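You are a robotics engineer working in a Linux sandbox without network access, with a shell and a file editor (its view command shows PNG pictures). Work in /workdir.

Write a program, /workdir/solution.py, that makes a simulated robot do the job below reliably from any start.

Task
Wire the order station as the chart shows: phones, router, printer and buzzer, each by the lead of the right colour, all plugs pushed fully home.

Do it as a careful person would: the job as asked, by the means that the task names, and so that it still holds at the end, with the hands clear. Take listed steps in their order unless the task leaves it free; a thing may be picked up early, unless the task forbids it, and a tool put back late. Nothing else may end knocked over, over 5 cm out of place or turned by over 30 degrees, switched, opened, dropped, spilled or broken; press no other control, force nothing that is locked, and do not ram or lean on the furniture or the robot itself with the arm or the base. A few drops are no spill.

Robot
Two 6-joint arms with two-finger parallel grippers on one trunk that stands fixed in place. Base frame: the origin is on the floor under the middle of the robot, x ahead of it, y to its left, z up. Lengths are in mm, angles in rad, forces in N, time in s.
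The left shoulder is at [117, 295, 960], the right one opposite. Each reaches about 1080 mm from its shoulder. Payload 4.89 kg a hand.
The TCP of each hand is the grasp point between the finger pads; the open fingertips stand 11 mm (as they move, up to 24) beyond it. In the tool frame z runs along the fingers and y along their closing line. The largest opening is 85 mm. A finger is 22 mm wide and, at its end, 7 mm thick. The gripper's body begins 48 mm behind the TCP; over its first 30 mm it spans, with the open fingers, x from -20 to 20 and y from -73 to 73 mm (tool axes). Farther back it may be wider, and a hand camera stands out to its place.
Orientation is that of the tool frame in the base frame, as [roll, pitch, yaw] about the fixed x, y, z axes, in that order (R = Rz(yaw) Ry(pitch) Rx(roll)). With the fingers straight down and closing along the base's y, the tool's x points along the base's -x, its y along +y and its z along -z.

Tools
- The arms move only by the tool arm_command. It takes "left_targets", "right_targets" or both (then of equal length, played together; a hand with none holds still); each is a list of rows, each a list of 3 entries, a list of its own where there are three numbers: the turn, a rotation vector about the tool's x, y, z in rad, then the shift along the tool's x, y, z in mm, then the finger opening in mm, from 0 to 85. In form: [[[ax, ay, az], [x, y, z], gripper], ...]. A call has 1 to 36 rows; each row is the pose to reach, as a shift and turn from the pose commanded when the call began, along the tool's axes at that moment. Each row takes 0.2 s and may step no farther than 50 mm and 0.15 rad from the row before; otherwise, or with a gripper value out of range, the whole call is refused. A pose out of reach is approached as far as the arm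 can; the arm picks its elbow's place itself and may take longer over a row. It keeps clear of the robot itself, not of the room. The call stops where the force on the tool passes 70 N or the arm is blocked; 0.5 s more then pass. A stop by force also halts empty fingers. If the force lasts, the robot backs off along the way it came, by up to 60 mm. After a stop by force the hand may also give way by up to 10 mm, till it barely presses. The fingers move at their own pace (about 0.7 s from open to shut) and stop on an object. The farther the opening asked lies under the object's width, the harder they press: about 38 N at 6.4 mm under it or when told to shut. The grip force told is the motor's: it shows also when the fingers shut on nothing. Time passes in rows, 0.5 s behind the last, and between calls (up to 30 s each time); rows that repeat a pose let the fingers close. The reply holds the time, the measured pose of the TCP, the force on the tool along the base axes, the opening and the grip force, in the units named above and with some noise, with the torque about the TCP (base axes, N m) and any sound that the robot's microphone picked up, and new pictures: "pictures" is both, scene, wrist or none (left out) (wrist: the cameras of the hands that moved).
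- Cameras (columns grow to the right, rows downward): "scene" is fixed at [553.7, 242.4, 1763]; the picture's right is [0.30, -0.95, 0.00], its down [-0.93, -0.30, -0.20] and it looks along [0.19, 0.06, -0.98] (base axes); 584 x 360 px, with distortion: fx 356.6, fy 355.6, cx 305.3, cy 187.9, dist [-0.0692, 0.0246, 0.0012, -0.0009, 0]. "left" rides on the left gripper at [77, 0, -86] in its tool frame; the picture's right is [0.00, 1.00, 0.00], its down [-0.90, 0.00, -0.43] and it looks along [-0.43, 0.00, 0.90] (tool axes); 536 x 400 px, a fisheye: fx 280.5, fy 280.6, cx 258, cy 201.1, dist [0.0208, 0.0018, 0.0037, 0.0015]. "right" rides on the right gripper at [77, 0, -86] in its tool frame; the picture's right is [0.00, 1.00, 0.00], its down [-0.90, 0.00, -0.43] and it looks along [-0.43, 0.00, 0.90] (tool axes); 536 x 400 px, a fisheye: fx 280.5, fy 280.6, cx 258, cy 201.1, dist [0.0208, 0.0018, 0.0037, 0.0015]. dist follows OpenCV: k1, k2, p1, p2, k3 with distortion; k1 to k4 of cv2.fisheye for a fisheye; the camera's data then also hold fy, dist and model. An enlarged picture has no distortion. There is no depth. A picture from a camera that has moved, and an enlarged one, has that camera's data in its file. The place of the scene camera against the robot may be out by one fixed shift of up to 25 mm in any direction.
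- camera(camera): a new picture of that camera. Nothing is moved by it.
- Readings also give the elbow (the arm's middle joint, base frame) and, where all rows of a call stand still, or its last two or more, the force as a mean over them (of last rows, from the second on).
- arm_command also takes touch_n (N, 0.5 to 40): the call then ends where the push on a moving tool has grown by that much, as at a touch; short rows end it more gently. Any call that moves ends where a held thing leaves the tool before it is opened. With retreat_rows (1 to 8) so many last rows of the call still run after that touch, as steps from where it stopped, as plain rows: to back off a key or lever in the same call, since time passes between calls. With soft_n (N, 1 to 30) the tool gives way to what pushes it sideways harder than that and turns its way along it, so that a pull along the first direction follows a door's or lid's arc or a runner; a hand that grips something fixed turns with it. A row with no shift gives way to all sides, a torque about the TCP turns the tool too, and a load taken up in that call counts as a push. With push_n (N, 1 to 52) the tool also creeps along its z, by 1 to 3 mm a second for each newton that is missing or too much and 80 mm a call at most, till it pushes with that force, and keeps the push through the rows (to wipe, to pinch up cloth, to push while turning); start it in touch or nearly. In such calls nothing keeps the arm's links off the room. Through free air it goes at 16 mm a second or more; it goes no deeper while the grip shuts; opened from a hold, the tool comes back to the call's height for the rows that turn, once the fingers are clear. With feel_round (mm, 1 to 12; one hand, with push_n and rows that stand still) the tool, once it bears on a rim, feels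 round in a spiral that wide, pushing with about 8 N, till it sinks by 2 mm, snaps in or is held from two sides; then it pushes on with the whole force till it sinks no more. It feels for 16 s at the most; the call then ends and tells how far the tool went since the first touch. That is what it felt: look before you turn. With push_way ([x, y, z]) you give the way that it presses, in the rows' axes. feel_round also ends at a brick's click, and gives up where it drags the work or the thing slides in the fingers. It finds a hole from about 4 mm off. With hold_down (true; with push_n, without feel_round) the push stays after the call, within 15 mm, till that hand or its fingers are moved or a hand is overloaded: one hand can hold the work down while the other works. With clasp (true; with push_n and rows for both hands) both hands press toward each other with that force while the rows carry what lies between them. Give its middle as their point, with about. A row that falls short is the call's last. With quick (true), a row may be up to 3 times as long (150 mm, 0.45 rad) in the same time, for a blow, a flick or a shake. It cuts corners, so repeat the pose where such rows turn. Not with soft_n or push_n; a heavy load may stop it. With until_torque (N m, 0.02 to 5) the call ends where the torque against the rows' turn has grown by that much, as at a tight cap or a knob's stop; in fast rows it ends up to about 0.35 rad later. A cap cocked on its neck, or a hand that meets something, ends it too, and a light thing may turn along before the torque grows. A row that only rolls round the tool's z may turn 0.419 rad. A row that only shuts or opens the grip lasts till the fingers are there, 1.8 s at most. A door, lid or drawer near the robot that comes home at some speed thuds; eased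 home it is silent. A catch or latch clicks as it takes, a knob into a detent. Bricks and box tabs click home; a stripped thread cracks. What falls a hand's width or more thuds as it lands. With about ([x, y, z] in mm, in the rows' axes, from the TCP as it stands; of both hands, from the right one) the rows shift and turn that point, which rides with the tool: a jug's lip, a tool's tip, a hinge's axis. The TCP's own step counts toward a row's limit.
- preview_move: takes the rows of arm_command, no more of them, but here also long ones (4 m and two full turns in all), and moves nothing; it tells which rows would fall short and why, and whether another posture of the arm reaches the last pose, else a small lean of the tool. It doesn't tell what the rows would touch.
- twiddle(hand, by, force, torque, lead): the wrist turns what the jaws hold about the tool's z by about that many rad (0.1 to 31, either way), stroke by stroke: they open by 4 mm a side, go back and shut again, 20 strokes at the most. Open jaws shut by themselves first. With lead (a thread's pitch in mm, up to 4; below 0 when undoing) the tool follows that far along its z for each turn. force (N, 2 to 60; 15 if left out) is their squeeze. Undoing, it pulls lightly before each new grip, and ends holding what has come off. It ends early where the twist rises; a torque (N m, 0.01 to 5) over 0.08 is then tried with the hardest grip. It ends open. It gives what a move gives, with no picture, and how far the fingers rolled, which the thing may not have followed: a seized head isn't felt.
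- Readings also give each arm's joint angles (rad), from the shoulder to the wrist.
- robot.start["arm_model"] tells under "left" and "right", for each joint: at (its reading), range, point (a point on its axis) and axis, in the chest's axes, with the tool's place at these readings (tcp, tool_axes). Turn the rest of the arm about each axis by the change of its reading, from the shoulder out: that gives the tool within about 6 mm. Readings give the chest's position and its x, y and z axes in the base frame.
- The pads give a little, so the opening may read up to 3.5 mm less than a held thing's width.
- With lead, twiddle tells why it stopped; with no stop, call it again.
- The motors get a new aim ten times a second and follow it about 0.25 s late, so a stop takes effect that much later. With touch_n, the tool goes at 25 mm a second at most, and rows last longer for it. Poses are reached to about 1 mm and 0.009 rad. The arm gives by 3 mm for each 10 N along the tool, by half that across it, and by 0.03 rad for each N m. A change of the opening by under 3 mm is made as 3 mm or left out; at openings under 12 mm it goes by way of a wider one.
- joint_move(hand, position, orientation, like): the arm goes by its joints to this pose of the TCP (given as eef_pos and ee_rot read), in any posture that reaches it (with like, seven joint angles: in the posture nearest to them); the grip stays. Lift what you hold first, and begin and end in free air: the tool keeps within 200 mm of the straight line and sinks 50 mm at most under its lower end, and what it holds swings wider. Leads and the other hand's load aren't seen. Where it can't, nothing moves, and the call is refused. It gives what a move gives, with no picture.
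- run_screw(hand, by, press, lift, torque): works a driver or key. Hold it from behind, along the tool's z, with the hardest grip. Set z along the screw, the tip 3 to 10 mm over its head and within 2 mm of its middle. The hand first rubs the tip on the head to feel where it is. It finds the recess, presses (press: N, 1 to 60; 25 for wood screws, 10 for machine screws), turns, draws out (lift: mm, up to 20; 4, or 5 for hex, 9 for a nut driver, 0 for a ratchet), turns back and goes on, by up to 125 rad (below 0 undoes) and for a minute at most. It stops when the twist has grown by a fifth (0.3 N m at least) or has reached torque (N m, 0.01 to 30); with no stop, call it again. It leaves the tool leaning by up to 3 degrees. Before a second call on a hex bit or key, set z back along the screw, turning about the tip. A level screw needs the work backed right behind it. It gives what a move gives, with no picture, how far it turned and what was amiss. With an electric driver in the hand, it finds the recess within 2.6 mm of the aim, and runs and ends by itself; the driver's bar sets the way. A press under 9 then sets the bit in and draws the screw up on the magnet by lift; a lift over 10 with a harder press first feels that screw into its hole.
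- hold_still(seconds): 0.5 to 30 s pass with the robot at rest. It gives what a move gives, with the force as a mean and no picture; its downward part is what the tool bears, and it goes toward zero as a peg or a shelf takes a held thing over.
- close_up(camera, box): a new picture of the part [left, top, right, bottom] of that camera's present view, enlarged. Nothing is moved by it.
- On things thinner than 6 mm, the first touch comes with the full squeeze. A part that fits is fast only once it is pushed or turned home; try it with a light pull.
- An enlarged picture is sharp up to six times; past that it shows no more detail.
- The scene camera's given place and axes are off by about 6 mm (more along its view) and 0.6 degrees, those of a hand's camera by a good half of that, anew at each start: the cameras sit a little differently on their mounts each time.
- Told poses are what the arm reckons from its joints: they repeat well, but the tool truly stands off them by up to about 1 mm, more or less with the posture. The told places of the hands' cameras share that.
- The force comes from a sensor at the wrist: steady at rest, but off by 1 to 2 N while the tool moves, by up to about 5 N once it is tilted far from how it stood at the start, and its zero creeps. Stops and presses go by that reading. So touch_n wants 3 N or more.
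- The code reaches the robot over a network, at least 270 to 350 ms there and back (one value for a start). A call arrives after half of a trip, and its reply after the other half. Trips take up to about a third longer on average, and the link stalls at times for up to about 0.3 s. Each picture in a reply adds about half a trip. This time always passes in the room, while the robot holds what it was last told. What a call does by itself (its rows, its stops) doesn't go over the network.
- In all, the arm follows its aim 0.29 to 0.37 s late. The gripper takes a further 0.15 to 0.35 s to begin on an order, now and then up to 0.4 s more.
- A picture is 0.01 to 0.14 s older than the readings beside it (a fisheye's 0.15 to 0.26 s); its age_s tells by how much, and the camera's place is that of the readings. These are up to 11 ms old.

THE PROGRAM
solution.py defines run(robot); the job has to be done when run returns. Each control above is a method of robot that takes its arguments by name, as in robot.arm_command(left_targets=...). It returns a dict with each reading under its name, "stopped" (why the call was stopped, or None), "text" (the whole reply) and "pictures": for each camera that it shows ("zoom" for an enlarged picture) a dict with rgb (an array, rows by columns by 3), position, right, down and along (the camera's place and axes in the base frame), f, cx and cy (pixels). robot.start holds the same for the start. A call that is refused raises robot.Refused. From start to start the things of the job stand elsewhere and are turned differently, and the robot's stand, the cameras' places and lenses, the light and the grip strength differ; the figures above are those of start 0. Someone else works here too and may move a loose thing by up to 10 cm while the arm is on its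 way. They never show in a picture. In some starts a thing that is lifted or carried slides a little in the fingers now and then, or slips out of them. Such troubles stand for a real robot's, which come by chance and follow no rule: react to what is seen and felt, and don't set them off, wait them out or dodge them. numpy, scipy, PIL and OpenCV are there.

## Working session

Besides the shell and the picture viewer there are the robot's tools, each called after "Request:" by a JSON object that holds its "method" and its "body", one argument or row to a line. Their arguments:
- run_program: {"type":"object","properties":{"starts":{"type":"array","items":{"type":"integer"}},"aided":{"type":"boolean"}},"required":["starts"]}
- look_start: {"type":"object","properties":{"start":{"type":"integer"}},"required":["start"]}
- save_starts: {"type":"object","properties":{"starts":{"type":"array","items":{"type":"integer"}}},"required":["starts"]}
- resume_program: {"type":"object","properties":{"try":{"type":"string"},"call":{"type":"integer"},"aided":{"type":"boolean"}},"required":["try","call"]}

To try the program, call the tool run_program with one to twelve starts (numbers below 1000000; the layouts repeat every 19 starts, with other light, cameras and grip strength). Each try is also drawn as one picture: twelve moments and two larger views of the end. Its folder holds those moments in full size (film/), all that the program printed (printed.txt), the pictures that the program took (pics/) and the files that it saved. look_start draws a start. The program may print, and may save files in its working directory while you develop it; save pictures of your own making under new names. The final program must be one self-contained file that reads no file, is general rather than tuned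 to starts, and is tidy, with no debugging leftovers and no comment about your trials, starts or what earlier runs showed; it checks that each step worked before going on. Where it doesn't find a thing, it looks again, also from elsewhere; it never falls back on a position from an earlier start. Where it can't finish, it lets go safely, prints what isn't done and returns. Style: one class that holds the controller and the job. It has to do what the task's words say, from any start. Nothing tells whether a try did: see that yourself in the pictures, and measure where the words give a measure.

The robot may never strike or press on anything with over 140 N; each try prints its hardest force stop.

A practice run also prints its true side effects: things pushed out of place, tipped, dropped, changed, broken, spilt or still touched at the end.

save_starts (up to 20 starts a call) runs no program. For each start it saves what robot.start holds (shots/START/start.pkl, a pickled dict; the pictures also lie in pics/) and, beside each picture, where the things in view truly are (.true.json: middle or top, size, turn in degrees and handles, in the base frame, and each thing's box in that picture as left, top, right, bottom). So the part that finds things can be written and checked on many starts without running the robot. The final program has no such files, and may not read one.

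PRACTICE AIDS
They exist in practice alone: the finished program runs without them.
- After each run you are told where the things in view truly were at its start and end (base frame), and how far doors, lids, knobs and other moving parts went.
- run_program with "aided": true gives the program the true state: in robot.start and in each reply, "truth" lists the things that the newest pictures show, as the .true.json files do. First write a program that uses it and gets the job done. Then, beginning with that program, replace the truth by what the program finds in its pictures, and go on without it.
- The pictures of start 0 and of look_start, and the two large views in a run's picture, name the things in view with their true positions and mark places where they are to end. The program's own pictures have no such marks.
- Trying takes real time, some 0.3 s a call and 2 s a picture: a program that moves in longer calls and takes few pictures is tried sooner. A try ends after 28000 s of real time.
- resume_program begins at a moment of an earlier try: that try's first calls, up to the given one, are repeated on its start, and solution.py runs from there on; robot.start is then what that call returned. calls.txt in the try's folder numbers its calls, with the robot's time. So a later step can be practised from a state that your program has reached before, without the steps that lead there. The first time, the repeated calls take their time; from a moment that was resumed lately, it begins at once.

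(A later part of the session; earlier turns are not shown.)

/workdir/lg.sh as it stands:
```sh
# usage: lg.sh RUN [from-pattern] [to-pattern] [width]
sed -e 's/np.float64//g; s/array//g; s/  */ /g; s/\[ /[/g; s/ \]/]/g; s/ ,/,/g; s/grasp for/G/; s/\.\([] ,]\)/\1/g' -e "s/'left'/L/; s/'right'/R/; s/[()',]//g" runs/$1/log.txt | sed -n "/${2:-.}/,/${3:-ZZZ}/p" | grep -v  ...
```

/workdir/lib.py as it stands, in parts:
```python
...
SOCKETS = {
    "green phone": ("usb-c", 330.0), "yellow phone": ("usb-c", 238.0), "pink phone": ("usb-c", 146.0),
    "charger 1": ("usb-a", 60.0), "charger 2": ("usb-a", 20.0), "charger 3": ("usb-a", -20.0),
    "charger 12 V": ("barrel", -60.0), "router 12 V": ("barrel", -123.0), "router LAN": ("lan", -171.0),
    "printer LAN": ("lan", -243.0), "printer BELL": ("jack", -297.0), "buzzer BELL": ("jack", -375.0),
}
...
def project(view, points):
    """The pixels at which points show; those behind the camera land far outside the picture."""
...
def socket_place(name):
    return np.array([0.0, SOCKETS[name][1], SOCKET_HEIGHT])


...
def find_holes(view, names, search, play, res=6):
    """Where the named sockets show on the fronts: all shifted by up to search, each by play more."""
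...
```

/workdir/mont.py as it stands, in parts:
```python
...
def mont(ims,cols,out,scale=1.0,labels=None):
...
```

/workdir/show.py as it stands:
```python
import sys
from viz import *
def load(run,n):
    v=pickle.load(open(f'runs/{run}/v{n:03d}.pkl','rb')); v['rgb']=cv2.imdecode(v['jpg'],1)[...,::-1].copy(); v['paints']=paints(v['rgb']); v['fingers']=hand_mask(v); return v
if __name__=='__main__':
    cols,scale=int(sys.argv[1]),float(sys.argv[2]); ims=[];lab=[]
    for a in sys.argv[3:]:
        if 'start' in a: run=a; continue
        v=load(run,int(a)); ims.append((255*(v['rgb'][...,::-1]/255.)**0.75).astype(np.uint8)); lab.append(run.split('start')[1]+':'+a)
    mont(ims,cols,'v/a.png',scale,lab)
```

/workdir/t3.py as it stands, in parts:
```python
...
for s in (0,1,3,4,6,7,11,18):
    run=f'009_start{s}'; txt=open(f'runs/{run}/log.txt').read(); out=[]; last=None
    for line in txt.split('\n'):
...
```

Request:
{"method": "run_program", "body": {
  "starts": [19,23,37,21,24,27,28,33,34,31,32,55]
}}

```text
start 19: the program ran to its end; ended at 676 s after 313 calls; force stops 1, the hardest at 70 N; side effects: none; picture: runs/015_start19/film.png
truly, at the start (base frame, mm): green lead middle [765.0, 518.0, 742.0]; green plug middle [795.0, 638.0, 745.0], turned 24.0 degrees; green plug middle [755.0, 619.0, 744.0], turned 24.0 degrees; yellow lead middle [639.0, 493.0, 742.0]; yellow plug middle [691.0, 611.0, 745.0], turned -14.0 degrees; yellow plug middle [648.0, 621.0, 744.0], turned -14.0 degrees; pink lead middle [762.0, 224.0, 743.0]; pink plug middle [739.0, 352.0, 745.0], turned 18.0 degrees; pink plug middle [701.0, 335.0, 745.0], turned 20.0 degrees; black lead middle [739.0, 303.0, 743.0]; black plug middle [767.0, 428.0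, 746.0], turned 1.0 degrees; black plug middle [723.0, 431.0, 746.0], turned -4.0 degrees; blue lead middle [725.0, -25.0, 742.0]; blue plug middle [774.0, 96.0, 746.0], turned -12.0 degrees; blue plug middle [731.0, 105.0, 746.0], turned -12.0 degrees; white lead middle [639.0, -2.0, 742.0]
truly, at the end (base frame, mm): green lead middle [706.0, 522.0, 758.0]; green plug middle [800.0, 365.0, 780.0], turned -90.0 degrees; green plug middle [799.0, 675.0, 780.0], turned -90.0 degrees; yellow lead middle [693.0, 454.0, 757.0]; yellow plug middle [800.0, 325.0, 780.0], turned -90.0 degrees; yellow plug middle [799.0, 583.0, 780.0], turned -90.0 degrees; pink lead middle [732.0, 377.0, 761.0]; pink plug middle [800.0, 405.0, 780.0], turned -90.0 degrees; pink plug middle [799.0, 491.0, 780.0], turned -90.0 degrees; black lead middle [719.0, 285.0, 758.0]; black plug middle [801.0, 222.0, 780.0], turned -91.0 degrees; black plug middle [801.0, 285.0, 780.0], turned -90.0 degrees; blue lead middle [676.0, 142.0, 758.0]; blue plug middle [803.0, 102.0, 780.0], turned -90.0 degrees; blue plug middle [802.0, 174.0, 780.0], turned -90.0 degrees; white lead middle [676.0, 14.0, 759.0]
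missing [] real 1297

start 23: the program ran to its end; ended at 748 s after 339 calls; force stops 0; side effects: none; picture: runs/015_start23/film.png
truly, at the start (base frame, mm): green lead middle [850.0, 502.0, 742.0]; green plug middle [811.0, 627.0, 745.0], turned 40.0 degrees; green plug middle [777.0, 598.0, 744.0], turned 40.0 degrees; yellow lead middle [646.0, 400.0, 740.0]; yellow plug middle [726.0, 502.0, 745.0], turned -28.0 degrees; yellow plug middle [686.0, 521.0, 744.0], turned -28.0 degrees; pink lead middle [791.0, 153.0, 742.0]; pink plug middle [830.0, 276.0, 745.0], turned -8.0 degrees; pink plug middle [786.0, 281.0, 744.0], turned -8.0 degrees; black lead middle [678.0, 179.0, 742.0]; black plug middle [746.0, 289.0, 746.0], turned -22.0 degrees; black plug middle [705.0, 305.0, 746.0], turned -22.0 degrees; blue lead middle [755.0, -158.0, 742.0]; blue plug middle [821.0, -46.0, 746.0], turned -22.0 degrees; blue plug middle [780.0, -29.0, 746.0], turned -22.0 degrees; white lead middle [685.0, -146.0, 742.0]
truly, at the end (base frame, mm): green lead middle [755.0, 420.0, 762.0]; green plug middle [851.0, 265.0, 780.0], turned -90.0 degrees; green plug middle [849.0, 575.0, 780.0], turned -90.0 degrees; yellow lead middle [743.0, 354.0, 760.0]; yellow plug middle [850.0, 225.0, 780.0], turned -90.0 degrees; yellow plug middle [849.0, 483.0, 780.0], turned -90.0 degrees; pink lead middle [728.0, 361.0, 755.0]; pink plug middle [850.0, 305.0, 780.0], turned -90.0 degrees; pink plug middle [849.0, 391.0, 780.0], turned -90.0 degrees; black lead middle [725.0, 152.0, 758.0]; black plug middle [851.0, 122.0, 780.0], turned -90.0 degrees; black plug middle [851.0, 185.0, 780.0], turned -90.0 degrees; blue lead middle [833.0, -22.0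, 766.0]; blue plug middle [852.0, 74.0, 780.0], turned -90.0 degrees; blue plug middle [852.0, 2.0, 780.0], turned 90.0 degrees; white lead middle [726.0, -92.0, 759.0]
missing [] real 1366

start 37: the program ran to its end; ended at 1123 s after 503 calls; force stops 0; side effects: none; picture: runs/015_start37/film.png
truly, at the start (base frame, mm): green lead middle [747.0, 360.0, 742.0]; green plug middle [765.0, 488.0, 745.0], turned 2.0 degrees; green plug middle [721.0, 485.0, 744.0], turned 2.0 degrees; yellow lead middle [697.0, 562.0, 742.0]; yellow plug middle [769.0, 670.0, 745.0], turned -24.0 degrees; yellow plug middle [729.0, 686.0, 744.0], turned -24.0 degrees; pink lead middle [756.0, 82.0, 743.0]; pink plug middle [773.0, 210.0, 745.0], turned 3.0 degrees; pink plug middle [726.0, 207.0, 744.0], turned 4.0 degrees; black lead middle [725.0, 198.0, 743.0]; black plug middle [755.0, 320.0, 747.0], turned 6.0 degrees; black plug middle [710.0, 329.0, 746.0], turned -8.0 degrees; blue lead middle [685.0, -71.0, 743.0]; blue plug middle [753.0, 51.0, 746.0], turned -20.0 degrees; blue plug middle [701.0, 50.0, 746.0], turned -27.0 degrees; white lead middle [611.0, -159.0, 743.0]
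truly, at the end (base frame, mm): green lead middle [706.0, 420.0, 759.0]; green plug middle [800.0, 265.0, 779.0], turned -90.0 degrees; green plug middle [799.0, 575.0, 780.0], turned -90.0 degrees; yellow lead middle [694.0, 355.0, 756.0]; yellow plug middle [800.0, 225.0, 780.0], turned -90.0 degrees; yellow plug middle [799.0, 483.0, 780.0], turned -90.0 degrees; pink lead middle [682.0, 327.0, 754.0]; pink plug middle [800.0, 305.0, 780.0], turned -90.0 degrees; pink plug middle [799.0, 391.0, 780.0], turned -90.0 degrees; black lead middle [736.0, 100.0, 762.0]; black plug middle [800.0, 122.0, 781.0], turned -90.0 degrees; black plug middle [799.0, 184.0, 780.0], turned -88.0 degrees; blue lead middle [677.0, 40.0, 756.0]; blue plug middle [802.0, 2.0, 780.0], turned -90.0 degrees; blue plug middle [802.0, 74.0, 780.0], turned -90.0 degrees; white lead middle [676.0, -86.0, 759.0]
missing [] real 2053

start 21: the program ran to its end; ended at 1096 s after 457 calls; force stops 0; side effects: none; picture: runs/015_start21/film.png
truly, at the start (base frame, mm): green lead middle [811.0, 581.0, 742.0]; green plug middle [849.0, 704.0, 745.0], turned 27.0 degrees; green plug middle [810.0, 683.0, 744.0], turned 27.0 degrees; yellow lead middle [688.0, 614.0, 742.0]; yellow plug middle [755.0, 725.0, 745.0], turned -21.0 degrees; yellow plug middle [714.0, 739.0, 744.0], turned -21.0 degrees; pink lead middle [721.0, 260.0, 742.0]; pink plug middle [760.0, 380.0, 745.0], turned -14.0 degrees; pink plug middle [717.0, 390.0, 744.0], turned -14.0 degrees; black lead middle [674.0, 156.0, 743.0]; black plug middle [682.0, 251.0, 746.0], turned -18.0 degrees; black plug middle [641.0, 264.0, 746.0], turned -18.0 degrees; blue lead middle [686.0, -58.0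, 742.0]; blue plug middle [773.0, 38.0, 746.0], turned -33.0 degrees; blue plug middle [738.0, 63.0, 746.0], turned -31.0 degrees; white lead middle [647.0, -64.0, 743.0]
truly, at the end (base frame, mm): green lead middle [708.0, 477.0, 761.0]; green plug middle [800.0, 315.0, 779.0], turned -90.0 degrees; green plug middle [799.0, 625.0, 780.0], turned -90.0 degrees; yellow lead middle [693.0, 405.0, 758.0]; yellow plug middle [801.0, 275.0, 780.0], turned -90.0 degrees; yellow plug middle [799.0, 533.0, 780.0], turned -90.0 degrees; pink lead middle [678.0, 390.0, 755.0]; pink plug middle [800.0, 355.0, 780.0], turned -90.0 degrees; pink plug middle [799.0, 441.0, 780.0], turned -90.0 degrees; black lead middle [708.0, 160.0, 759.0]; black plug middle [801.0, 172.0, 780.0], turned -90.0 degrees; black plug middle [801.0, 235.0, 780.0], turned -90.0 degrees; blue lead middle [719.0, 36.0, 768.0]; blue plug middle [803.0, 52.0, 780.0], turned 90.0 degrees; blue plug middle [802.0, 124.0, 780.0], turned -90.0 degrees; white lead middle [679.0, -50.0, 757.0]
missing [] real 1929

start 24: the program ran to its end; ended at 23 s after 16 calls; force stops 0; side effects: none; picture: runs/015_start24/film.png
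truly, at the start (base frame, mm): green lead middle [860.0, 583.0, 742.0]; green plug middle [870.0, 711.0, 745.0], turned 5.0 degrees; green plug middle [827.0, 706.0, 744.0], turned 5.0 degrees; yellow lead middle [670.0, 566.0, 742.0]; yellow plug middle [761.0, 658.0, 745.0], turned -35.0 degrees; yellow plug middle [724.0, 682.0, 744.0], turned -35.0 degrees; pink lead middle [787.0, 152.0, 750.0]; pink plug middle [806.0, 265.0, 745.0], turned 32.0 degrees; pink plug middle [769.0, 240.0, 744.0], turned 32.0 degrees; black lead middle [800.0, 361.0, 742.0]; black plug middle [838.0, 486.0, 746.0], turned 16.0 degrees; black plug middle [796.0, 476.0, 746.0], turned 14.0 degrees; blue lead middle [769.0, -62.0, 742.0]; blue plug middle [808.0, 58.0, 746.0], turned -18.0 degrees; blue plug middle [766.0, 71.0, 746.0], turned -18.0 degrees; white lead middle [661.0, -120.0, 742.0]
truly, at the end (base frame, mm): green lead middle [860.0, 583.0, 742.0]; green plug middle [870.0, 711.0, 745.0], turned 5.0 degrees; green plug middle [827.0, 706.0, 744.0], turned 5.0 degrees; yellow lead middle [670.0, 566.0, 742.0]; yellow plug middle [761.0, 658.0, 745.0], turned -35.0 degrees; yellow plug middle [724.0, 682.0, 744.0], turned -35.0 degrees; pink lead middle [787.0, 152.0, 750.0]; pink plug middle [806.0, 265.0, 745.0], turned 32.0 degrees; pink plug middle [769.0, 240.0, 744.0], turned 32.0 degrees; black lead middle [800.0, 361.0, 742.0]; black plug middle [838.0, 486.0, 746.0], turned 16.0 degrees; black plug middle [796.0, 476.0, 746.0], turned 14.0 degrees; blue lead middle [769.0, -62.0, 742.0]; blue plug middle [808.0, 58.0, 746.0], turned -18.0 degrees; blue plug middle [766.0, 71.0, 746.0], turned -18.0 degrees; white lead middle [661.0, -120.0, 742.0]
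missing ['green phone', 'yellow phone', 'pink phone', 'charger 1', 'charger 2', 'charger 3', 'charger 12 V', 'router 12 V', 'router LAN', 'printer LAN', 'printer BELL', 'buzzer BELL'] real 56

start 27: the program ran to its end; ended at 868 s after 393 calls; force stops 0; side effects: none; picture: runs/015_start27/film.png
truly, at the start (base frame, mm): green lead middle [802.0, 495.0, 742.0]; green plug middle [855.0, 613.0, 745.0], turned -14.0 degrees; green plug middle [812.0, 623.0, 744.0], turned -14.0 degrees; yellow lead middle [695.0, 531.0, 742.0]; yellow plug middle [751.0, 647.0, 745.0], turned -16.0 degrees; yellow plug middle [708.0, 658.0, 744.0], turned -16.0 degrees; pink lead middle [730.0, 106.0, 742.0]; pink plug middle [797.0, 216.0, 745.0], turned -22.0 degrees; pink plug middle [756.0, 231.0, 744.0], turned -22.0 degrees; black lead middle [667.0, 204.0, 742.0]; black plug middle [719.0, 322.0, 746.0], turned -13.0 degrees; black plug middle [676.0, 333.0, 746.0], turned -13.0 degrees; blue lead middle [794.0, -129.0, 744.0]; blue plug middle [816.0, -1.0, 746.0], turned 3.0 degrees; blue plug middle [772.0, 0.0, 746.0], turned 4.0 degrees; white lead middle [763.0, -146.0, 743.0]
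truly, at the end (base frame, mm): green lead middle [756.0, 422.0, 761.0]; green plug middle [850.0, 265.0, 779.0], turned -90.0 degrees; green plug middle [849.0, 575.0, 780.0], turned -90.0 degrees; yellow lead middle [742.0, 354.0, 760.0]; yellow plug middle [850.0, 225.0, 780.0], turned -90.0 degrees; yellow plug middle [849.0, 483.0, 780.0], turned -88.0 degrees; pink lead middle [727.0, 349.0, 755.0]; pink plug middle [850.0, 305.0, 779.0], turned -90.0 degrees; pink plug middle [849.0, 391.0, 780.0], turned -90.0 degrees; black lead middle [726.0, 160.0, 758.0]; black plug middle [851.0, 122.0, 780.0], turned -90.0 degrees; black plug middle [851.0, 185.0, 780.0], turned -90.0 degrees; blue lead middle [741.0, 14.0, 763.0]; blue plug middle [852.0, 2.0, 780.0], turned 90.0 degrees; blue plug middle [852.0, 74.0, 780.0], turned -90.0 degrees; white lead middle [732.0, -66.0, 764.0]
missing [] real 1634

start 28: the program ran to its end; ended at 782 s after 358 calls; force stops 0; side effects: none; picture: runs/015_start28/film.png
truly, at the start (base frame, mm): green lead middle [774.0, 611.0, 742.0]; green plug middle [818.0, 732.0, 745.0], turned -10.0 degrees; green plug middle [775.0, 739.0, 744.0], turned -10.0 degrees; yellow lead middle [689.0, 633.0, 742.0]; yellow plug middle [725.0, 757.0, 745.0], turned -6.0 degrees; yellow plug middle [681.0, 760.0, 744.0], turned -6.0 degrees; pink lead middle [699.0, 287.0, 742.0]; pink plug middle [761.0, 401.0, 745.0], turned -19.0 degrees; pink plug middle [719.0, 414.0, 744.0], turned -19.0 degrees; black lead middle [693.0, 210.0, 744.0]; black plug middle [686.0, 298.0, 746.0], turned -23.0 degrees; black plug middle [646.0, 315.0, 746.0], turned -23.0 degrees; blue lead middle [715.0, -65.0,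 742.0]; blue plug middle [771.0, 53.0, 746.0], turned -16.0 degrees; blue plug middle [728.0, 65.0, 746.0], turned -16.0 degrees; white lead middle [637.0, 11.0, 742.0]
truly, at the end (base frame, mm): green lead middle [705.0, 518.0, 763.0]; green plug middle [800.0, 365.0, 780.0], turned -90.0 degrees; green plug middle [799.0, 675.0, 780.0], turned -90.0 degrees; yellow lead middle [693.0, 454.0, 759.0]; yellow plug middle [800.0, 325.0, 779.0], turned -90.0 degrees; yellow plug middle [799.0, 583.0, 780.0], turned -90.0 degrees; pink lead middle [677.0, 446.0, 756.0]; pink plug middle [800.0, 405.0, 780.0], turned -90.0 degrees; pink plug middle [799.0, 491.0, 780.0], turned -90.0 degrees; black lead middle [719.0, 193.0, 760.0]; black plug middle [801.0, 222.0, 780.0], turned -90.0 degrees; black plug middle [801.0, 285.0, 780.0], turned -90.0 degrees; blue lead middle [678.0, 144.0, 755.0]; blue plug middle [802.0, 102.0, 780.0], turned -90.0 degrees; blue plug middle [803.0, 174.0, 780.0], turned -90.0 degrees; white lead middle [677.0, 15.0, 758.0]
missing [] real 1449

start 33: the program ran to its end; ended at 705 s after 325 calls; force stops 1, the hardest at 70 N; side effects: none; picture: runs/015_start33/film.png
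truly, at the start (base frame, mm): green lead middle [888.0, -226.0, 742.0]; green plug middle [1002.0, -167.0, 745.0], turned -53.0 degrees; green plug middle [975.0, -133.0, 744.0], turned -53.0 degrees; yellow lead middle [683.0, -187.0, 742.0]; yellow plug middle [806.0, -146.0, 745.0], turned -62.0 degrees; yellow plug middle [784.0, -108.0, 744.0], turned -62.0 degrees; pink lead middle [597.0, -488.0, 742.0]; pink plug middle [689.0, -395.0, 745.0], turned -29.0 degrees; pink plug middle [650.0, -375.0, 745.0], turned -29.0 degrees; black lead middle [608.0, -346.0, 742.0]; black plug middle [738.0, -353.0, 746.0], turned -79.0 degrees; black plug middle [729.0, -310.0, 746.0], turned -79.0 degrees; blue lead middle [386.0, -648.0, 742.0]; blue plug middle [501.0, -585.0, 746.0], turned -52.0 degrees; blue plug middle [474.0, -550.0, 746.0], turned -52.0 degrees; white lead middle [323.0, -601.0, 742.0]
truly, at the end (base frame, mm): green lead middle [762.0, -238.0, 759.0]; green plug middle [718.0, -414.0, 780.0], turned -135.0 degrees; green plug middle [937.0, -193.0, 780.0], turned -135.0 degrees; yellow lead middle [703.0, -277.0, 760.0]; yellow plug middle [690.0, -442.0, 780.0], turned -135.0 degrees; yellow plug middle [871.0, -259.0, 780.0], turned -133.0 degrees; pink lead middle [695.0, -263.0, 755.0]; pink plug middle [747.0, -385.0, 780.0], turned -135.0 degrees; pink plug middle [807.0, -324.0, 780.0], turned -135.0 degrees; black lead middle [561.0, -396.0, 758.0]; black plug middle [617.0, -515.0, 780.0], turned -135.0 degrees; black plug middle [662.0, -470.0, 780.0], turned -135.0 degrees; blue lead middle [473.0, -483.0, 758.0]; blue plug middle [534.0, -601.0, 780.0], turned -135.0 degrees; blue plug middle [585.0, -550.0, 780.0], turned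 -135.0 degrees; white lead middle [381.0, -575.0, 759.0]
missing [] real 1388

start 34: the program ran to its end; ended at 1818 s after 785 calls; force stops 0; side effects: none; picture: runs/015_start34/film.png
truly, at the start (base frame, mm): green lead middle [816.0, -185.0, 742.0]; green plug middle [938.0, -157.0, 745.0], turned -75.0 degrees; green plug middle [925.0, -115.0, 744.0], turned -75.0 degrees; yellow lead middle [717.0, -192.0, 742.0]; yellow plug middle [825.0, -136.0, 745.0], turned -48.0 degrees; yellow plug middle [794.0, -104.0, 744.0], turned -48.0 degrees; pink lead middle [617.0, -521.0, 779.0]; pink plug middle [669.0, -420.0, 745.0], turned -15.0 degrees; pink plug middle [626.0, -410.0, 744.0], turned -15.0 degrees; black lead middle [596.0, -384.0, 742.0]; black plug middle [694.0, -301.0, 746.0], turned -40.0 degrees; black plug middle [661.0, -273.0, 746.0], turned -40.0 degrees; blue lead middle [453.0, -653.0, 742.0]; blue plug middle [548.0, -559.0, 746.0], turned -27.0 degrees; blue plug middle [508.0, -539.0, 746.0], turned -27.0 degrees; white lead middle [353.0, -579.0, 742.0]
truly, at the end (base frame, mm): green lead middle [758.0, -242.0, 760.0]; green plug middle [718.0, -414.0, 780.0], turned -135.0 degrees; green plug middle [937.0, -193.0, 780.0], turned -135.0 degrees; yellow lead middle [718.0, -269.0, 759.0]; yellow plug middle [690.0, -442.0, 780.0], turned -135.0 degrees; yellow plug middle [871.0, -259.0, 780.0], turned -135.0 degrees; pink lead middle [676.0, -293.0, 763.0]; pink plug middle [747.0, -385.0, 780.0], turned -135.0 degrees; pink plug middle [807.0, -324.0, 780.0], turned -135.0 degrees; black lead middle [561.0, -406.0, 749.0]; black plug middle [617.0, -515.0, 779.0], turned -135.0 degrees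; black plug middle [662.0, -470.0, 779.0], turned -135.0 degrees; blue lead middle [506.0, -483.0, 765.0]; blue plug middle [534.0, -600.0, 780.0], turned -138.0 degrees; blue plug middle [585.0, -550.0, 780.0], turned 45.0 degrees; white lead middle [382.0, -574.0, 758.0]
missing [] real 3143

start 31: the program ran to its end; ended at 800 s after 369 calls; force stops 1, the hardest at 70 N; side effects: none; picture: runs/015_start31/film.png
truly, at the start (base frame, mm): green lead middle [718.0, 582.0, 744.0]; green plug middle [769.0, 700.0, 745.0], turned -7.0 degrees; green plug middle [727.0, 709.0, 745.0], turned -12.0 degrees; yellow lead middle [699.0, 623.0, 744.0]; yellow plug middle [684.0, 748.0, 745.0], turned 18.0 degrees; yellow plug middle [640.0, 739.0, 744.0], turned 11.0 degrees; pink lead middle [731.0, 211.0, 743.0]; pink plug middle [739.0, 320.0, 745.0], turned -3.0 degrees; pink plug middle [695.0, 320.0, 744.0], turned -3.0 degrees; black lead middle [682.0, 316.0, 742.0]; black plug middle [739.0, 432.0, 746.0], turned -16.0 degrees; black plug middle [697.0, 444.0, 746.0], turned -16.0 degrees; blue lead middle [716.0, -17.0, 744.0]; blue plug middle [770.0, 107.0, 746.0], turned -23.0 degrees; blue plug middle [740.0, 103.0, 746.0], turned -21.0 degrees; white lead middle [674.0, 9.0, 742.0]
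truly, at the end (base frame, mm): green lead middle [766.0, 539.0, 767.0]; green plug middle [800.0, 367.0, 780.0], turned -97.0 degrees; green plug middle [798.0, 671.0, 780.0], turned -77.0 degrees; yellow lead middle [731.0, 500.0, 765.0]; yellow plug middle [799.0, 327.0, 780.0], turned -95.0 degrees; yellow plug middle [799.0, 583.0, 780.0], turned 90.0 degrees; pink lead middle [697.0, 414.0, 755.0]; pink plug middle [800.0, 405.0, 779.0], turned -90.0 degrees; pink plug middle [799.0, 491.0, 779.0], turned -90.0 degrees; black lead middle [705.0, 316.0, 761.0]; black plug middle [801.0, 222.0, 780.0], turned -90.0 degrees; black plug middle [801.0, 285.0, 780.0], turned -90.0 degrees; blue lead middle [676.0, 140.0, 758.0]; blue plug middle [802.0, 102.0, 780.0], turned -90.0 degrees; blue plug middle [803.0, 174.0, 780.0], turned -90.0 degrees; white lead middle [676.0, 14.0, 759.0]
missing [] real 1623

start 32: the program ran to its end; ended at 1081 s after 443 calls; force stops 0; side effects: none; picture: runs/015_start32/film.png
truly, at the start (base frame, mm): green lead middle [863.0, 557.0, 742.0]; green plug middle [914.0, 672.0, 745.0], turned 33.0 degrees; green plug middle [877.0, 647.0, 744.0], turned 33.0 degrees; yellow lead middle [667.0, 473.0, 742.0]; yellow plug middle [733.0, 583.0, 745.0], turned -21.0 degrees; yellow plug middle [692.0, 598.0, 744.0], turned -21.0 degrees; pink lead middle [772.0, 175.0, 742.0]; pink plug middle [809.0, 299.0, 745.0], turned -7.0 degrees; pink plug middle [765.0, 302.0, 744.0], turned -7.0 degrees; black lead middle [693.0, 184.0, 742.0]; black plug middle [730.0, 308.0, 746.0], turned -7.0 degrees; black plug middle [686.0, 313.0, 746.0], turned -7.0 degrees; blue lead middle [686.0, -77.0,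 742.0]; blue plug middle [760.0, 31.0, 746.0], turned -25.0 degrees; blue plug middle [720.0, 49.0, 746.0], turned -25.0 degrees; white lead middle [792.0, -203.0, 742.0]
truly, at the end (base frame, mm): green lead middle [762.0, 432.0, 761.0]; green plug middle [850.0, 265.0, 780.0], turned -90.0 degrees; green plug middle [849.0, 575.0, 780.0], turned -90.0 degrees; yellow lead middle [743.0, 353.0, 759.0]; yellow plug middle [850.0, 225.0, 780.0], turned -90.0 degrees; yellow plug middle [849.0, 483.0, 780.0], turned -90.0 degrees; pink lead middle [727.0, 351.0, 755.0]; pink plug middle [850.0, 305.0, 780.0], turned -90.0 degrees; pink plug middle [849.0, 391.0, 780.0], turned -90.0 degrees; black lead middle [725.0, 152.0, 758.0]; black plug middle [851.0, 122.0, 780.0], turned -90.0 degrees; black plug middle [851.0, 185.0, 780.0], turned -90.0 degrees; blue lead middle [726.0, 40.0, 758.0]; blue plug middle [852.0, 2.0, 780.0], turned -90.0 degrees; blue plug middle [852.0, 74.0, 780.0], turned -90.0 degrees; white lead middle [727.0, -89.0, 757.0]
missing [] real 1870

start 55: the program ran to its end; ended at 667 s after 303 calls; force stops 0; side effects: none; picture: runs/015_start55/film.png
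truly, at the start (base frame, mm): green lead middle [716.0, 487.0, 743.0]; green plug middle [768.0, 605.0, 745.0], turned -14.0 degrees; green plug middle [724.0, 614.0, 744.0], turned -14.0 degrees; yellow lead middle [754.0, 559.0, 742.0]; yellow plug middle [798.0, 680.0, 745.0], turned -10.0 degrees; yellow plug middle [755.0, 687.0, 744.0], turned -10.0 degrees; pink lead middle [739.0, 160.0, 742.0]; pink plug middle [768.0, 268.0, 745.0], turned -16.0 degrees; pink plug middle [725.0, 279.0, 744.0], turned -16.0 degrees; black lead middle [635.0, 264.0, 742.0]; black plug middle [709.0, 370.0, 746.0], turned -25.0 degrees; black plug middle [669.0, 388.0, 746.0], turned -26.0 degrees; blue lead middle [742.0, -67.0, 742.0]; blue plug middle [750.0, 64.0, 746.0], turned 6.0 degrees; blue plug middle [707.0, 59.0, 746.0], turned 6.0 degrees; white lead middle [643.0, -47.0, 742.0]
truly, at the end (base frame, mm): green lead middle [705.0, 468.0, 761.0]; green plug middle [800.0, 315.0, 780.0], turned -90.0 degrees; green plug middle [799.0, 625.0, 780.0], turned -90.0 degrees; yellow lead middle [693.0, 407.0, 758.0]; yellow plug middle [800.0, 275.0, 780.0], turned -90.0 degrees; yellow plug middle [799.0, 533.0, 780.0], turned -90.0 degrees; pink lead middle [689.0, 377.0, 756.0]; pink plug middle [800.0, 355.0, 780.0], turned -90.0 degrees; pink plug middle [799.0, 441.0, 780.0], turned -90.0 degrees; black lead middle [675.0, 206.0, 758.0]; black plug middle [801.0, 172.0, 780.0], turned -90.0 degrees; black plug middle [801.0, 235.0, 780.0], turned -90.0 degrees; blue lead middle [676.0, 93.0, 758.0]; blue plug middle [802.0, 52.0, 780.0], turned -90.0 degrees; blue plug middle [802.0, 124.0, 780.0], turned -90.0 degrees; white lead middle [676.0, -37.0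, 759.0]
missing [] real 1273
```

```bash
cd /workdir; for r in runs/015*; do echo $r $(grep -a END $r/log.txt) slides $(grep -ac slide $r/log.txt) lay $(grep -ac '  lay' $r/log.txt) cable $(grep -ac '  cable' $r/log.txt) hoist $(grep -ac hoist $r/log.txt) grips $(grep -ac '  grip' $r/log.txt) badpress $(grep -ac 'press 24 .* False' $r/log.txt); done
```

```text
runs/015_start19 END [] 675.7 real 1297 cpu 45 slides 3 lay 0 cable 0 hoist 0 grips 13 badpress 0
runs/015_start21 END [] 1096.1 real 1929 cpu 132 slides 7 lay 2 cable 2 hoist 2 grips 14 badpress 0
runs/015_start23 END [] 748.1 real 1366 cpu 61 slides 6 lay 0 cable 1 hoist 0 grips 12 badpress 1
runs/015_start24 END ['green phone', 'yellow phone', 'pink phone', 'charger 1', 'charger 2', 'charger 3', 'charger 12 V', 'router 12 V', 'router LAN', 'printer LAN', 'printer BELL', 'buzzer BELL'] 22.2 real 56 cpu 2 slides 0 lay 0 cable 0 hoist 0 grips 0 badpress 0
runs/015_start27 END [] 867.9 real 1634 cpu 67 slides 7 lay 1 cable 2 hoist 1 grips 13 badpress 0
runs/015_start28 END [] 781.5 real 1449 cpu 63 slides 6 lay 0 cable 2 hoist 0 grips 12 badpress 0
runs/015_start31 END [] 799.9 real 1623 cpu 59 slides 2 lay 0 cable 2 hoist 1 grips 13 badpress 0
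runs/015_start32 END [] 1081.0 real 1870 cpu 141 slides 8 lay 0 cable 1 hoist 2 grips 12 badpress 0
runs/015_start33 END [] 705.3 real 1388 cpu 52 slides 2 lay 0 cable 1 hoist 1 grips 12 badpress 0
runs/015_start34 END [] 1818.0 real 3143 cpu 139 slides 18 lay 3 cable 5 hoist 2 grips 26 badpress 0
runs/015_start37 END [] 1123.2 real 2053 cpu 96 slides 14 lay 1 cable 3 hoist 2 grips 13 badpress 0
runs/015_start55 END [] 667.1 real 1273 cpu 56 slides 4 lay 0 cable 0 hoist 0 grips 12 badpress 0
```

```bash
cd /workdir && cat runs/015_start24/log.txt | cut -c1-150 | head -12; for s in 19 33 31; do echo == $s; sh lg.sh 015_start$s . ZZZ 230 | grep -a -B4 -A3 SHORT; done; python3 show.py 5 0.55 015_start24 1 2 3 4 5
```

```text
[1]  sight 0 True 4 1.07
[2]  sight 0 True 4 0.96
[3]  sight 0 True 4 1.02
END ['green phone', 'yellow phone', 'pink phone', 'charger 1', 'charger 2', 'charger 3', 'charger 12 V', 'router 12 V', 'router LAN', 'printer LAN', '
== 19
== 33
== 31Traceback (most recent call last):
  File "/workdir/show.py", line 9, in <module>
    v=load(run,int(a)); ims.append((255*(v['rgb'][...,::-1]/255.)**0.75).astype(np.uint8)); lab.append(run.split('start')[1]+':'+a)
  File "/workdir/show.py", line 4, in load
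    v=pickle.load(open(f'runs/{run}/v{n:03d}.pkl','rb')); v['rgb']=cv2.imdecode(v['jpg'],1)[...,::-1].copy(); v['paints']=paints(v['rgb']); v['fingers']=hand_mask(v); return v
                  ~~~~^^^^^^^^^^^^^^^^^^^^^^^^^^^^^^^^^
FileNotFoundError: [Errno 2] No such file or directory: 'runs/015_start24/v004.pkl'
```

View /workdir/v/a.png

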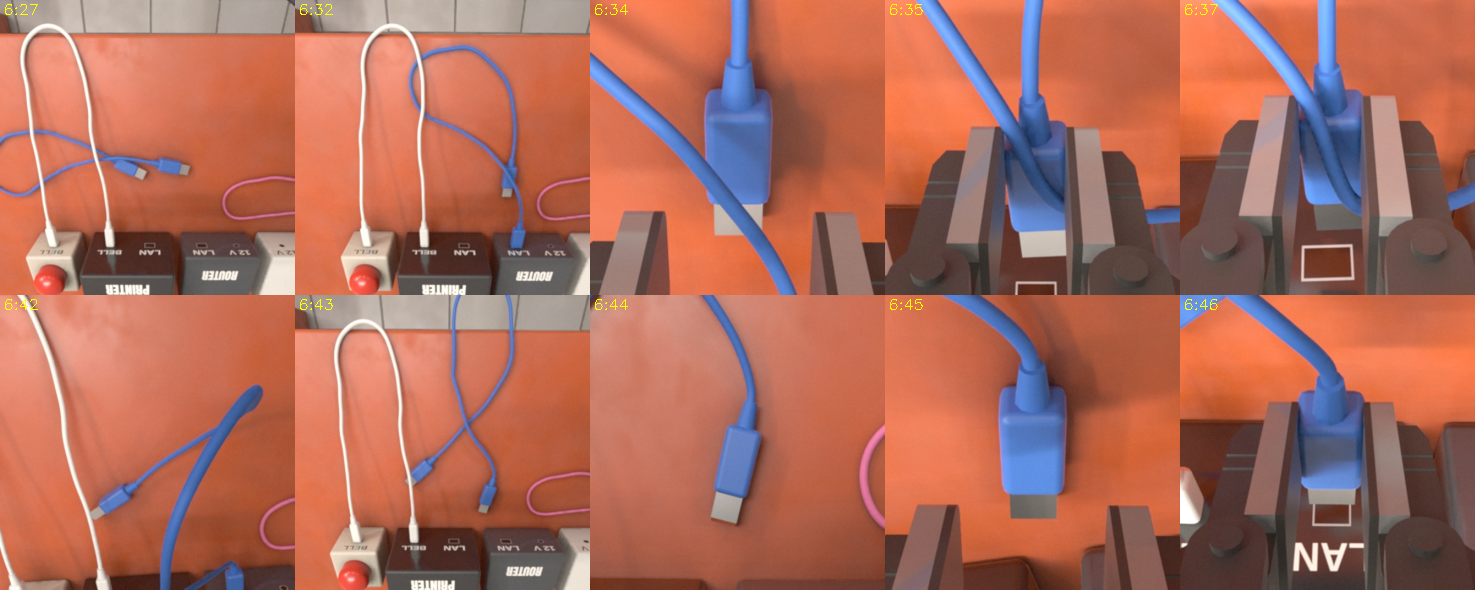

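```bash
cd /workdir && for s in 19 33 31; do echo == $s; grep -an -i -B1 "stop.*force\|70 N\|force.*stop" runs/015_start$s/calls.txt | head -6 | cut -c1-200; done; sed -n 20,24p runs/015_start19/calls.txt | cut -c1-200; cat > t2.py <<'E'
from show import *
ims=[]
for n in (1,2):
    v=load('015_start24',n); names=list(SOCKETS)[3:7]
    f=find_holes(v,names,30,1+30/8); print({k:(p-socket_place(k)).round(1) for k,p in f.items()})
    im=v['rgb'][...,::-1].copy()
    for p in f.values(): cv2.drawMarker(im,tuple(int(a) for a in project(v,p)),(0,255,0),0,6)
    ims.append(im)
mont(ims,2,'v/a.png',1.0,None)
E
python3 t2.py
```

```text
== 19
== 33
== 31
20 43.4 s arm_command
21 46.7 s arm_command
22 47.0 s close_up
23 53.5 s arm_command
24 53.8 s close_up
{'charger 1': array([  0. ,  -9. , -15.2]), 'charger 2': array([  0. ,  -9.3, -14.4]), 'charger 3': array([  0. , -13.1, -13.2]), 'charger 12 V': array([  0. , -18.9, -12.2])}
{'charger 1': array([  0. ,  -4.7, -16.5]), 'charger 2': array([  0. ,  -5. , -15.8]), 'charger 3': array([  0. ,  -9.5, -14.7]), 'charger 12 V': array([  0. , -14.7, -13.8])}
```

View /workdir/v/a.png

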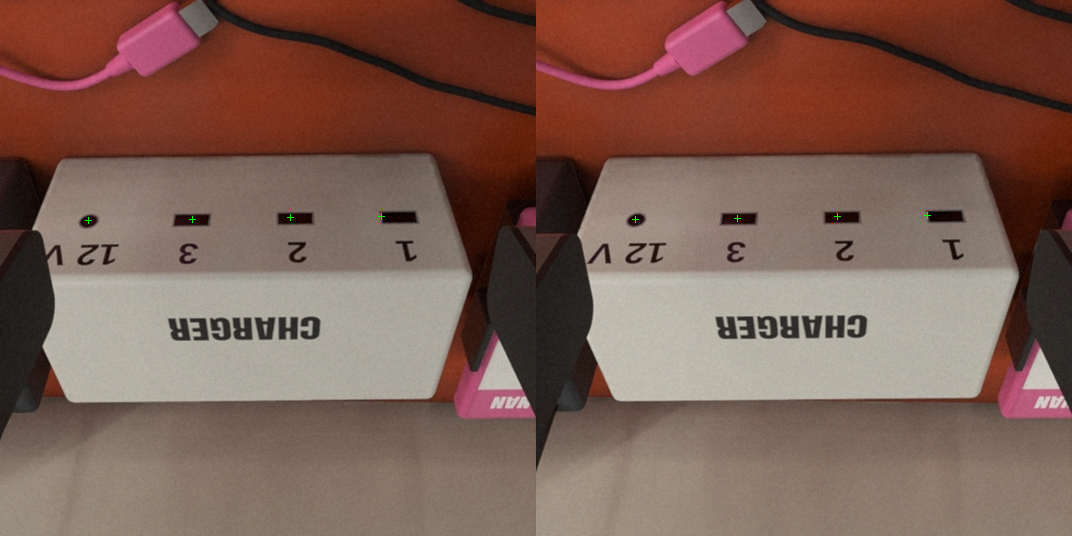

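```bash
cd /workdir && cat > lg2.py <<'E'
"""lg2.py RUN [from-view] [to-view]: one line per step, plain successes shortened"""
import sys,re,subprocess
run=sys.argv[1]; a=int(sys.argv[2]) if len(sys.argv)>2 else 0; b=int(sys.argv[3]) if len(sys.argv)>3 else 9999
t=open(f'runs/{run}/log.txt').read()
t=re.sub(r"np\.float64|array|[()',]","",t); t=re.sub(r" +"," ",t).replace('[ ','[').replace(' ]',']')
def rnd(s): return re.sub(r'-?\d+\.\d*',lambda m:str(round(float(m[0]))),s)
def plugs(s): return ' '.join(f"{k}{'S' if sd else ''}({rnd(p).replace(' ',',')};{rnd(an).split()[0]}°{f[1:]})" for k,sd,p,an,f in re.findall(r'(usb-a|usb-c|lan|jack|barrel)( SIDE)? \[(.*?)\] \[(.*?)\] (-?\d\.\d+)',s))
n=0; out=''
for l in t.split('\n'):
    m=re.match(r'((?:\[\d+\])*)(.*)',l)
    if m[1]: n=int(re.findall(r'\d+',m[1])[-1])
    l=m[2].strip(); w=l.split()
    if not w or not a<=n<=b: continue
    if w[0] in 'white blue black pink yellow green'.split(): out+=f'\n{n} {w[0][:3]} {plugs(l)}'
    elif w[0]=='seen' and float(w[-1])<0.6: out+=' seen:'+plugs(l)
    elif w[0]=='grasp': out+=' G'+('' if w[2]!='None' else 'L')+(re.search(r'(\d+\.\d+) (left|right)',l)[1] if re.search('left|right',l) else '-')
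    elif w[0]=='hover' and (float(w[-1])<0.7): out+=' hov:'+plugs(l)
    elif w[0]=='down' and w[1]=='True': out+=' STOP'+rnd(' '.join(w[2:5]))
    elif w[0]=='grip': out+=' g' if abs(float(w[1])-float(w[2]))<0.8 and abs(float(w[-1][:-1]))<9 else f' GRIP{w[1]}/{w[2]}f{rnd(w[-1][:-1])}'
    elif w[0]=='held':
        mv=[float(x) for x in re.findall(r'-?\d+\.\d*',l.split('moved')[1])]; f=float(l.split('moved')[0].split()[-1])
        if max(map(abs,mv[:3]))>2 or max(map(abs,mv[3:]))>5 or f<0.5: out+=f' held{f}'+rnd(l.split('moved')[1]).replace(' ',',')
    elif w[0]=='press':
        if w[1]=='24': out+=' OK' if w[3]=='True' else ' NO'+w[4]+']'
        elif w[3]=='True': out+=' click2'
    elif w[0]=='slide': out+=f" slide({w[1]},{w[2]})>{rnd(w[4])[1:]},{rnd(w[5])}"+('' if 'True' in l else ' MISS')+(' z'+w[-1][:-1] if abs(float(w[-1][:-1]))>2 else '')
    elif w[0]=='cable': out+=f' cable{rnd(w[1])}c{w[2]}'
    elif w[0]=='pinch': out+=' p'+w[1]
    elif w[0]=='draw' and 'True' in l: out+=' drawstop'
    elif w[0]=='lay': out+=' lay'+rnd(' '.join(w[1:3]))+']'
    elif w[0] in('in','secure'): out+=' '+(w[3] if w[0]=='in' else 'sec')+':'+plugs(l)
    elif w[0] in('high','hoist','regrip'): out+=' '+w[0]
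    elif w[0]=='unplug': out+=' unplug'+w[1]
    elif w[0]=='review': out+=f'\n{n} review '+' '.join(f'{k}:{x},{y}/{f}' for k,x,y,f in re.findall(r'(\w+ \w+(?: V)?) \[(\S+) (\S+)\] (-?[\d.]+)',l) if float(f)<0.4 or float(x)<-1 or abs(float(y))>1.5)
    elif w[0] in('SHORT','END','STOPPED','Traceback'): out+='\n'+l[:150]
print(out)
E
for s in 19 33 31; do python3 lg2.py 015_start$s; done
```

```text
11 whi jack(-135,-224,6;82°.94) jack(-179,-218,5;82°.93) G0.6 G0.0 g OK
16 whi jack(-180,-218,5;71°.93) G0.85 G0.01 g OK
21 blu lan(-83,-242,6;77°.89) lan(-40,-251,6;78°.88) G0.85 G0.0 g OK
26 blu lan(-26,-246,6;23°.80) G1.34 G0.97 g OK
31 bla barrel(-47,84,6;91°.80) barrel(-92,86,6;86°.65) G0.9 hov:barrel(-48,83,6;91°.66) G0.6 g OK
36 bla barrel(-92,86,6;87°.66) G1.1 G0.0 g OK
41 pin usb-a(-77,6,5;105°.88) usb-c(-118,-24,4;100°.86) G1.09 G0.11 g OK
46 pin usb-a(-75,66,5;120°.81) G2.39 slide(6,0.1)>-105,77 z2.4
48 pin usb-a(-78,74,5;113°.76) G2.04 G1.33 g OK
53 yel usb-c(-166,277,4;76°.92) usb-a(-124,267,5;77°.87) G0.68 G0.0 g high OK
58 yel usb-c(-174,279,4;80°.91) G1.09 G0.16 g OK
63 gre usb-c(-60,275,4;114°.82) usb-a(-20,293,5;114°.81) G- slide(6,0.1)>-70,333
65 gre usb-c(-60,275,4;114°.83) usb-a(-23,297,5;111°.81) G- slide(6,0.1)>-73,337
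67 gre usb-c(-60,275,4;114°.82) usb-a(-34,301,5;112°.81) G2.1 G1.67 g high OK
72 gre usb-c(-71,326,4;97°.80) G0.85 G0.23 g OK
79 review router 12 V:1.2,-0.2/0.33 pink phone:0.0,0.0/0.0
80 pin usb-c(-53,181,4;26°.90) G0.24 G0.11 g OK
87 review router 12 V:1.1,0.5/0.33
END [] 675.7 real 1297 cpu 45

11 whi jack(-196,-268,6;96°.94) jack(-152,-264,6;96°.91) G0.0 G0.0 g OK
16 whi jack(-197,-269,6;80°.91) G0.32 G0.3 g OK
21 blu lan(-91,-252,6;83°.89) lan(-47,-257,6;83°.88) G0.0 G0.0 g OK
26 blu lan(-31,-249,6;18°.85) G0.88 G0.71 g OK
31 bla barrel(-43,76,6;56°.78) barrel(-80,100,6;56°.74) G0.41 G0.41 g OK
36 bla barrel(-81,100,6;50°.74) G0.0 G0.0 g OK
41 pin usb-c(-91,0,4;106°.92) usb-a(-48,13,5;106°.88) G0.24 G0.06 g OK
46 pin usb-a(-24,32,5;8°.81) G0.0 G0.0 g OK
51 yel usb-c(-183,284,4;73°.92) usb-a(-141,271,5;73°.89) sec:usb-c(-183,284,4;73°.92) slide(6,0.1)>-153,320
53 yel usb-c(-171,298,5;74°.91) usb-a(-141,271,5;73°.90) G0.06 G0.0 g high OK
58 yel usb-c(-164,296,4;78°.93) G0.24 G0.08 g OK
63 gre usb-c(-30,402,4;81°.91) usb-a(13,395,5;81°.90) G- GL- G4.22 cable74c1.9 p1.6
67 gre usb-c(-62,406,4;66°.93) usb-a(13,396,5;76°.84) G- GL- G0.65 G0.37 g OK
73 gre usb-a(12,396,5;72°.83) G- GL-
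75 gre usb-a(12,396,5;72°.82) G- GL- regrip unplugFalse hoist high OK
81 gre usb-a(-177,107,5;-71°.81) G3.86 slide(6,0.1)>-152,112
83 gre usb-a(-167,109,5;-60°.87) G0.13 G0.13 g high OK
90 review router 12 V:1.5,-0.3/0.33
END [] 705.3 real 1388 cpu 52

11 whi jack(-172,-218,6;89°.92) jack(-128,-201,6;89°.88) G1.29 G0.59 g OK
16 whi jack(-170,-254,5;65°.88) G0.39 G0.02 g OK
21 blu lan(-75,-244,6;68°.88) lan(-45,-240,6;67°.87) G1.35 G1.35 g OK
26 blu lan(-25,-226,6;34°.80) G1.11 G1.52 g OK
31 bla barrel(-117,99,6;73°.71) barrel(-75,87,6;73°.63) G0.0 G0.0 g OK
36 bla barrel(-123,81,6;59°.77) G0.0 G0.0 g OK
41 pin usb-a(-76,-25,5;73°.76) usb-c(-126,-24,4;66°.69) G0.46 G0.08 g OK
46 pin usb-a(-51,-10,5;9°.71) G0.0 G0.18 g OK
51 yel usb-c(-174,396,5;101°.86) usb-a(-130,404,5;107°.85) G0.0 G0.0 g high OK
56 yel usb-c(-217,349,4;83°.83) G12.74 slide(6,0.1)>-153,349
58 yel usb-c(-211,348,4;79°.89) G3.74 slide(6,0.1)>-156,348
60 yel usb-c(-190,346,4;67°.89) G0.24 G0.09 g OK
65 gre usb-a(-74,294,5;70°.72) usb-c(-97,266,4;91°.67) G0.72 G0.35 g high OK
70 gre usb-c(-180,117,4;-169°.45) seen:usb-c(-180,122,4;-150°.42)
78 gre  regrip unplugFalse hoist high OK
81 gre usb-c(-109,253,5;128°.72) G1.38 G0.61 g OK
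88 review router 12 V:1.8,-0.0/0.33 charger 3:-0.3,1.6/0.79 charger 2:0.9,2.1/0.8 yellow phone:-9.6,0.1/0.05
89 yel usb-c(-98,235,5;-160°.53) seen:usb-c(-100,235,5;-159°.52) G- cable39c1.0 p2.4
92 yel usb-c(-113,221,5;-151°.55) G- cable39c0.4 p2.0
95 yel usb-c(-94,209,5;-128°.75) G0.49 G0.0 g held0.74,[2,1,0],[0,1,0] OK
102 review router 12 V:1.8,-0.0/0.36 charger 3:-0.6,1.6/0.79 charger 2:0.7,2.6/0.76 green phone:1.3,-3.5/0.64
END [] 799.9 real 1623 cpu 59
```

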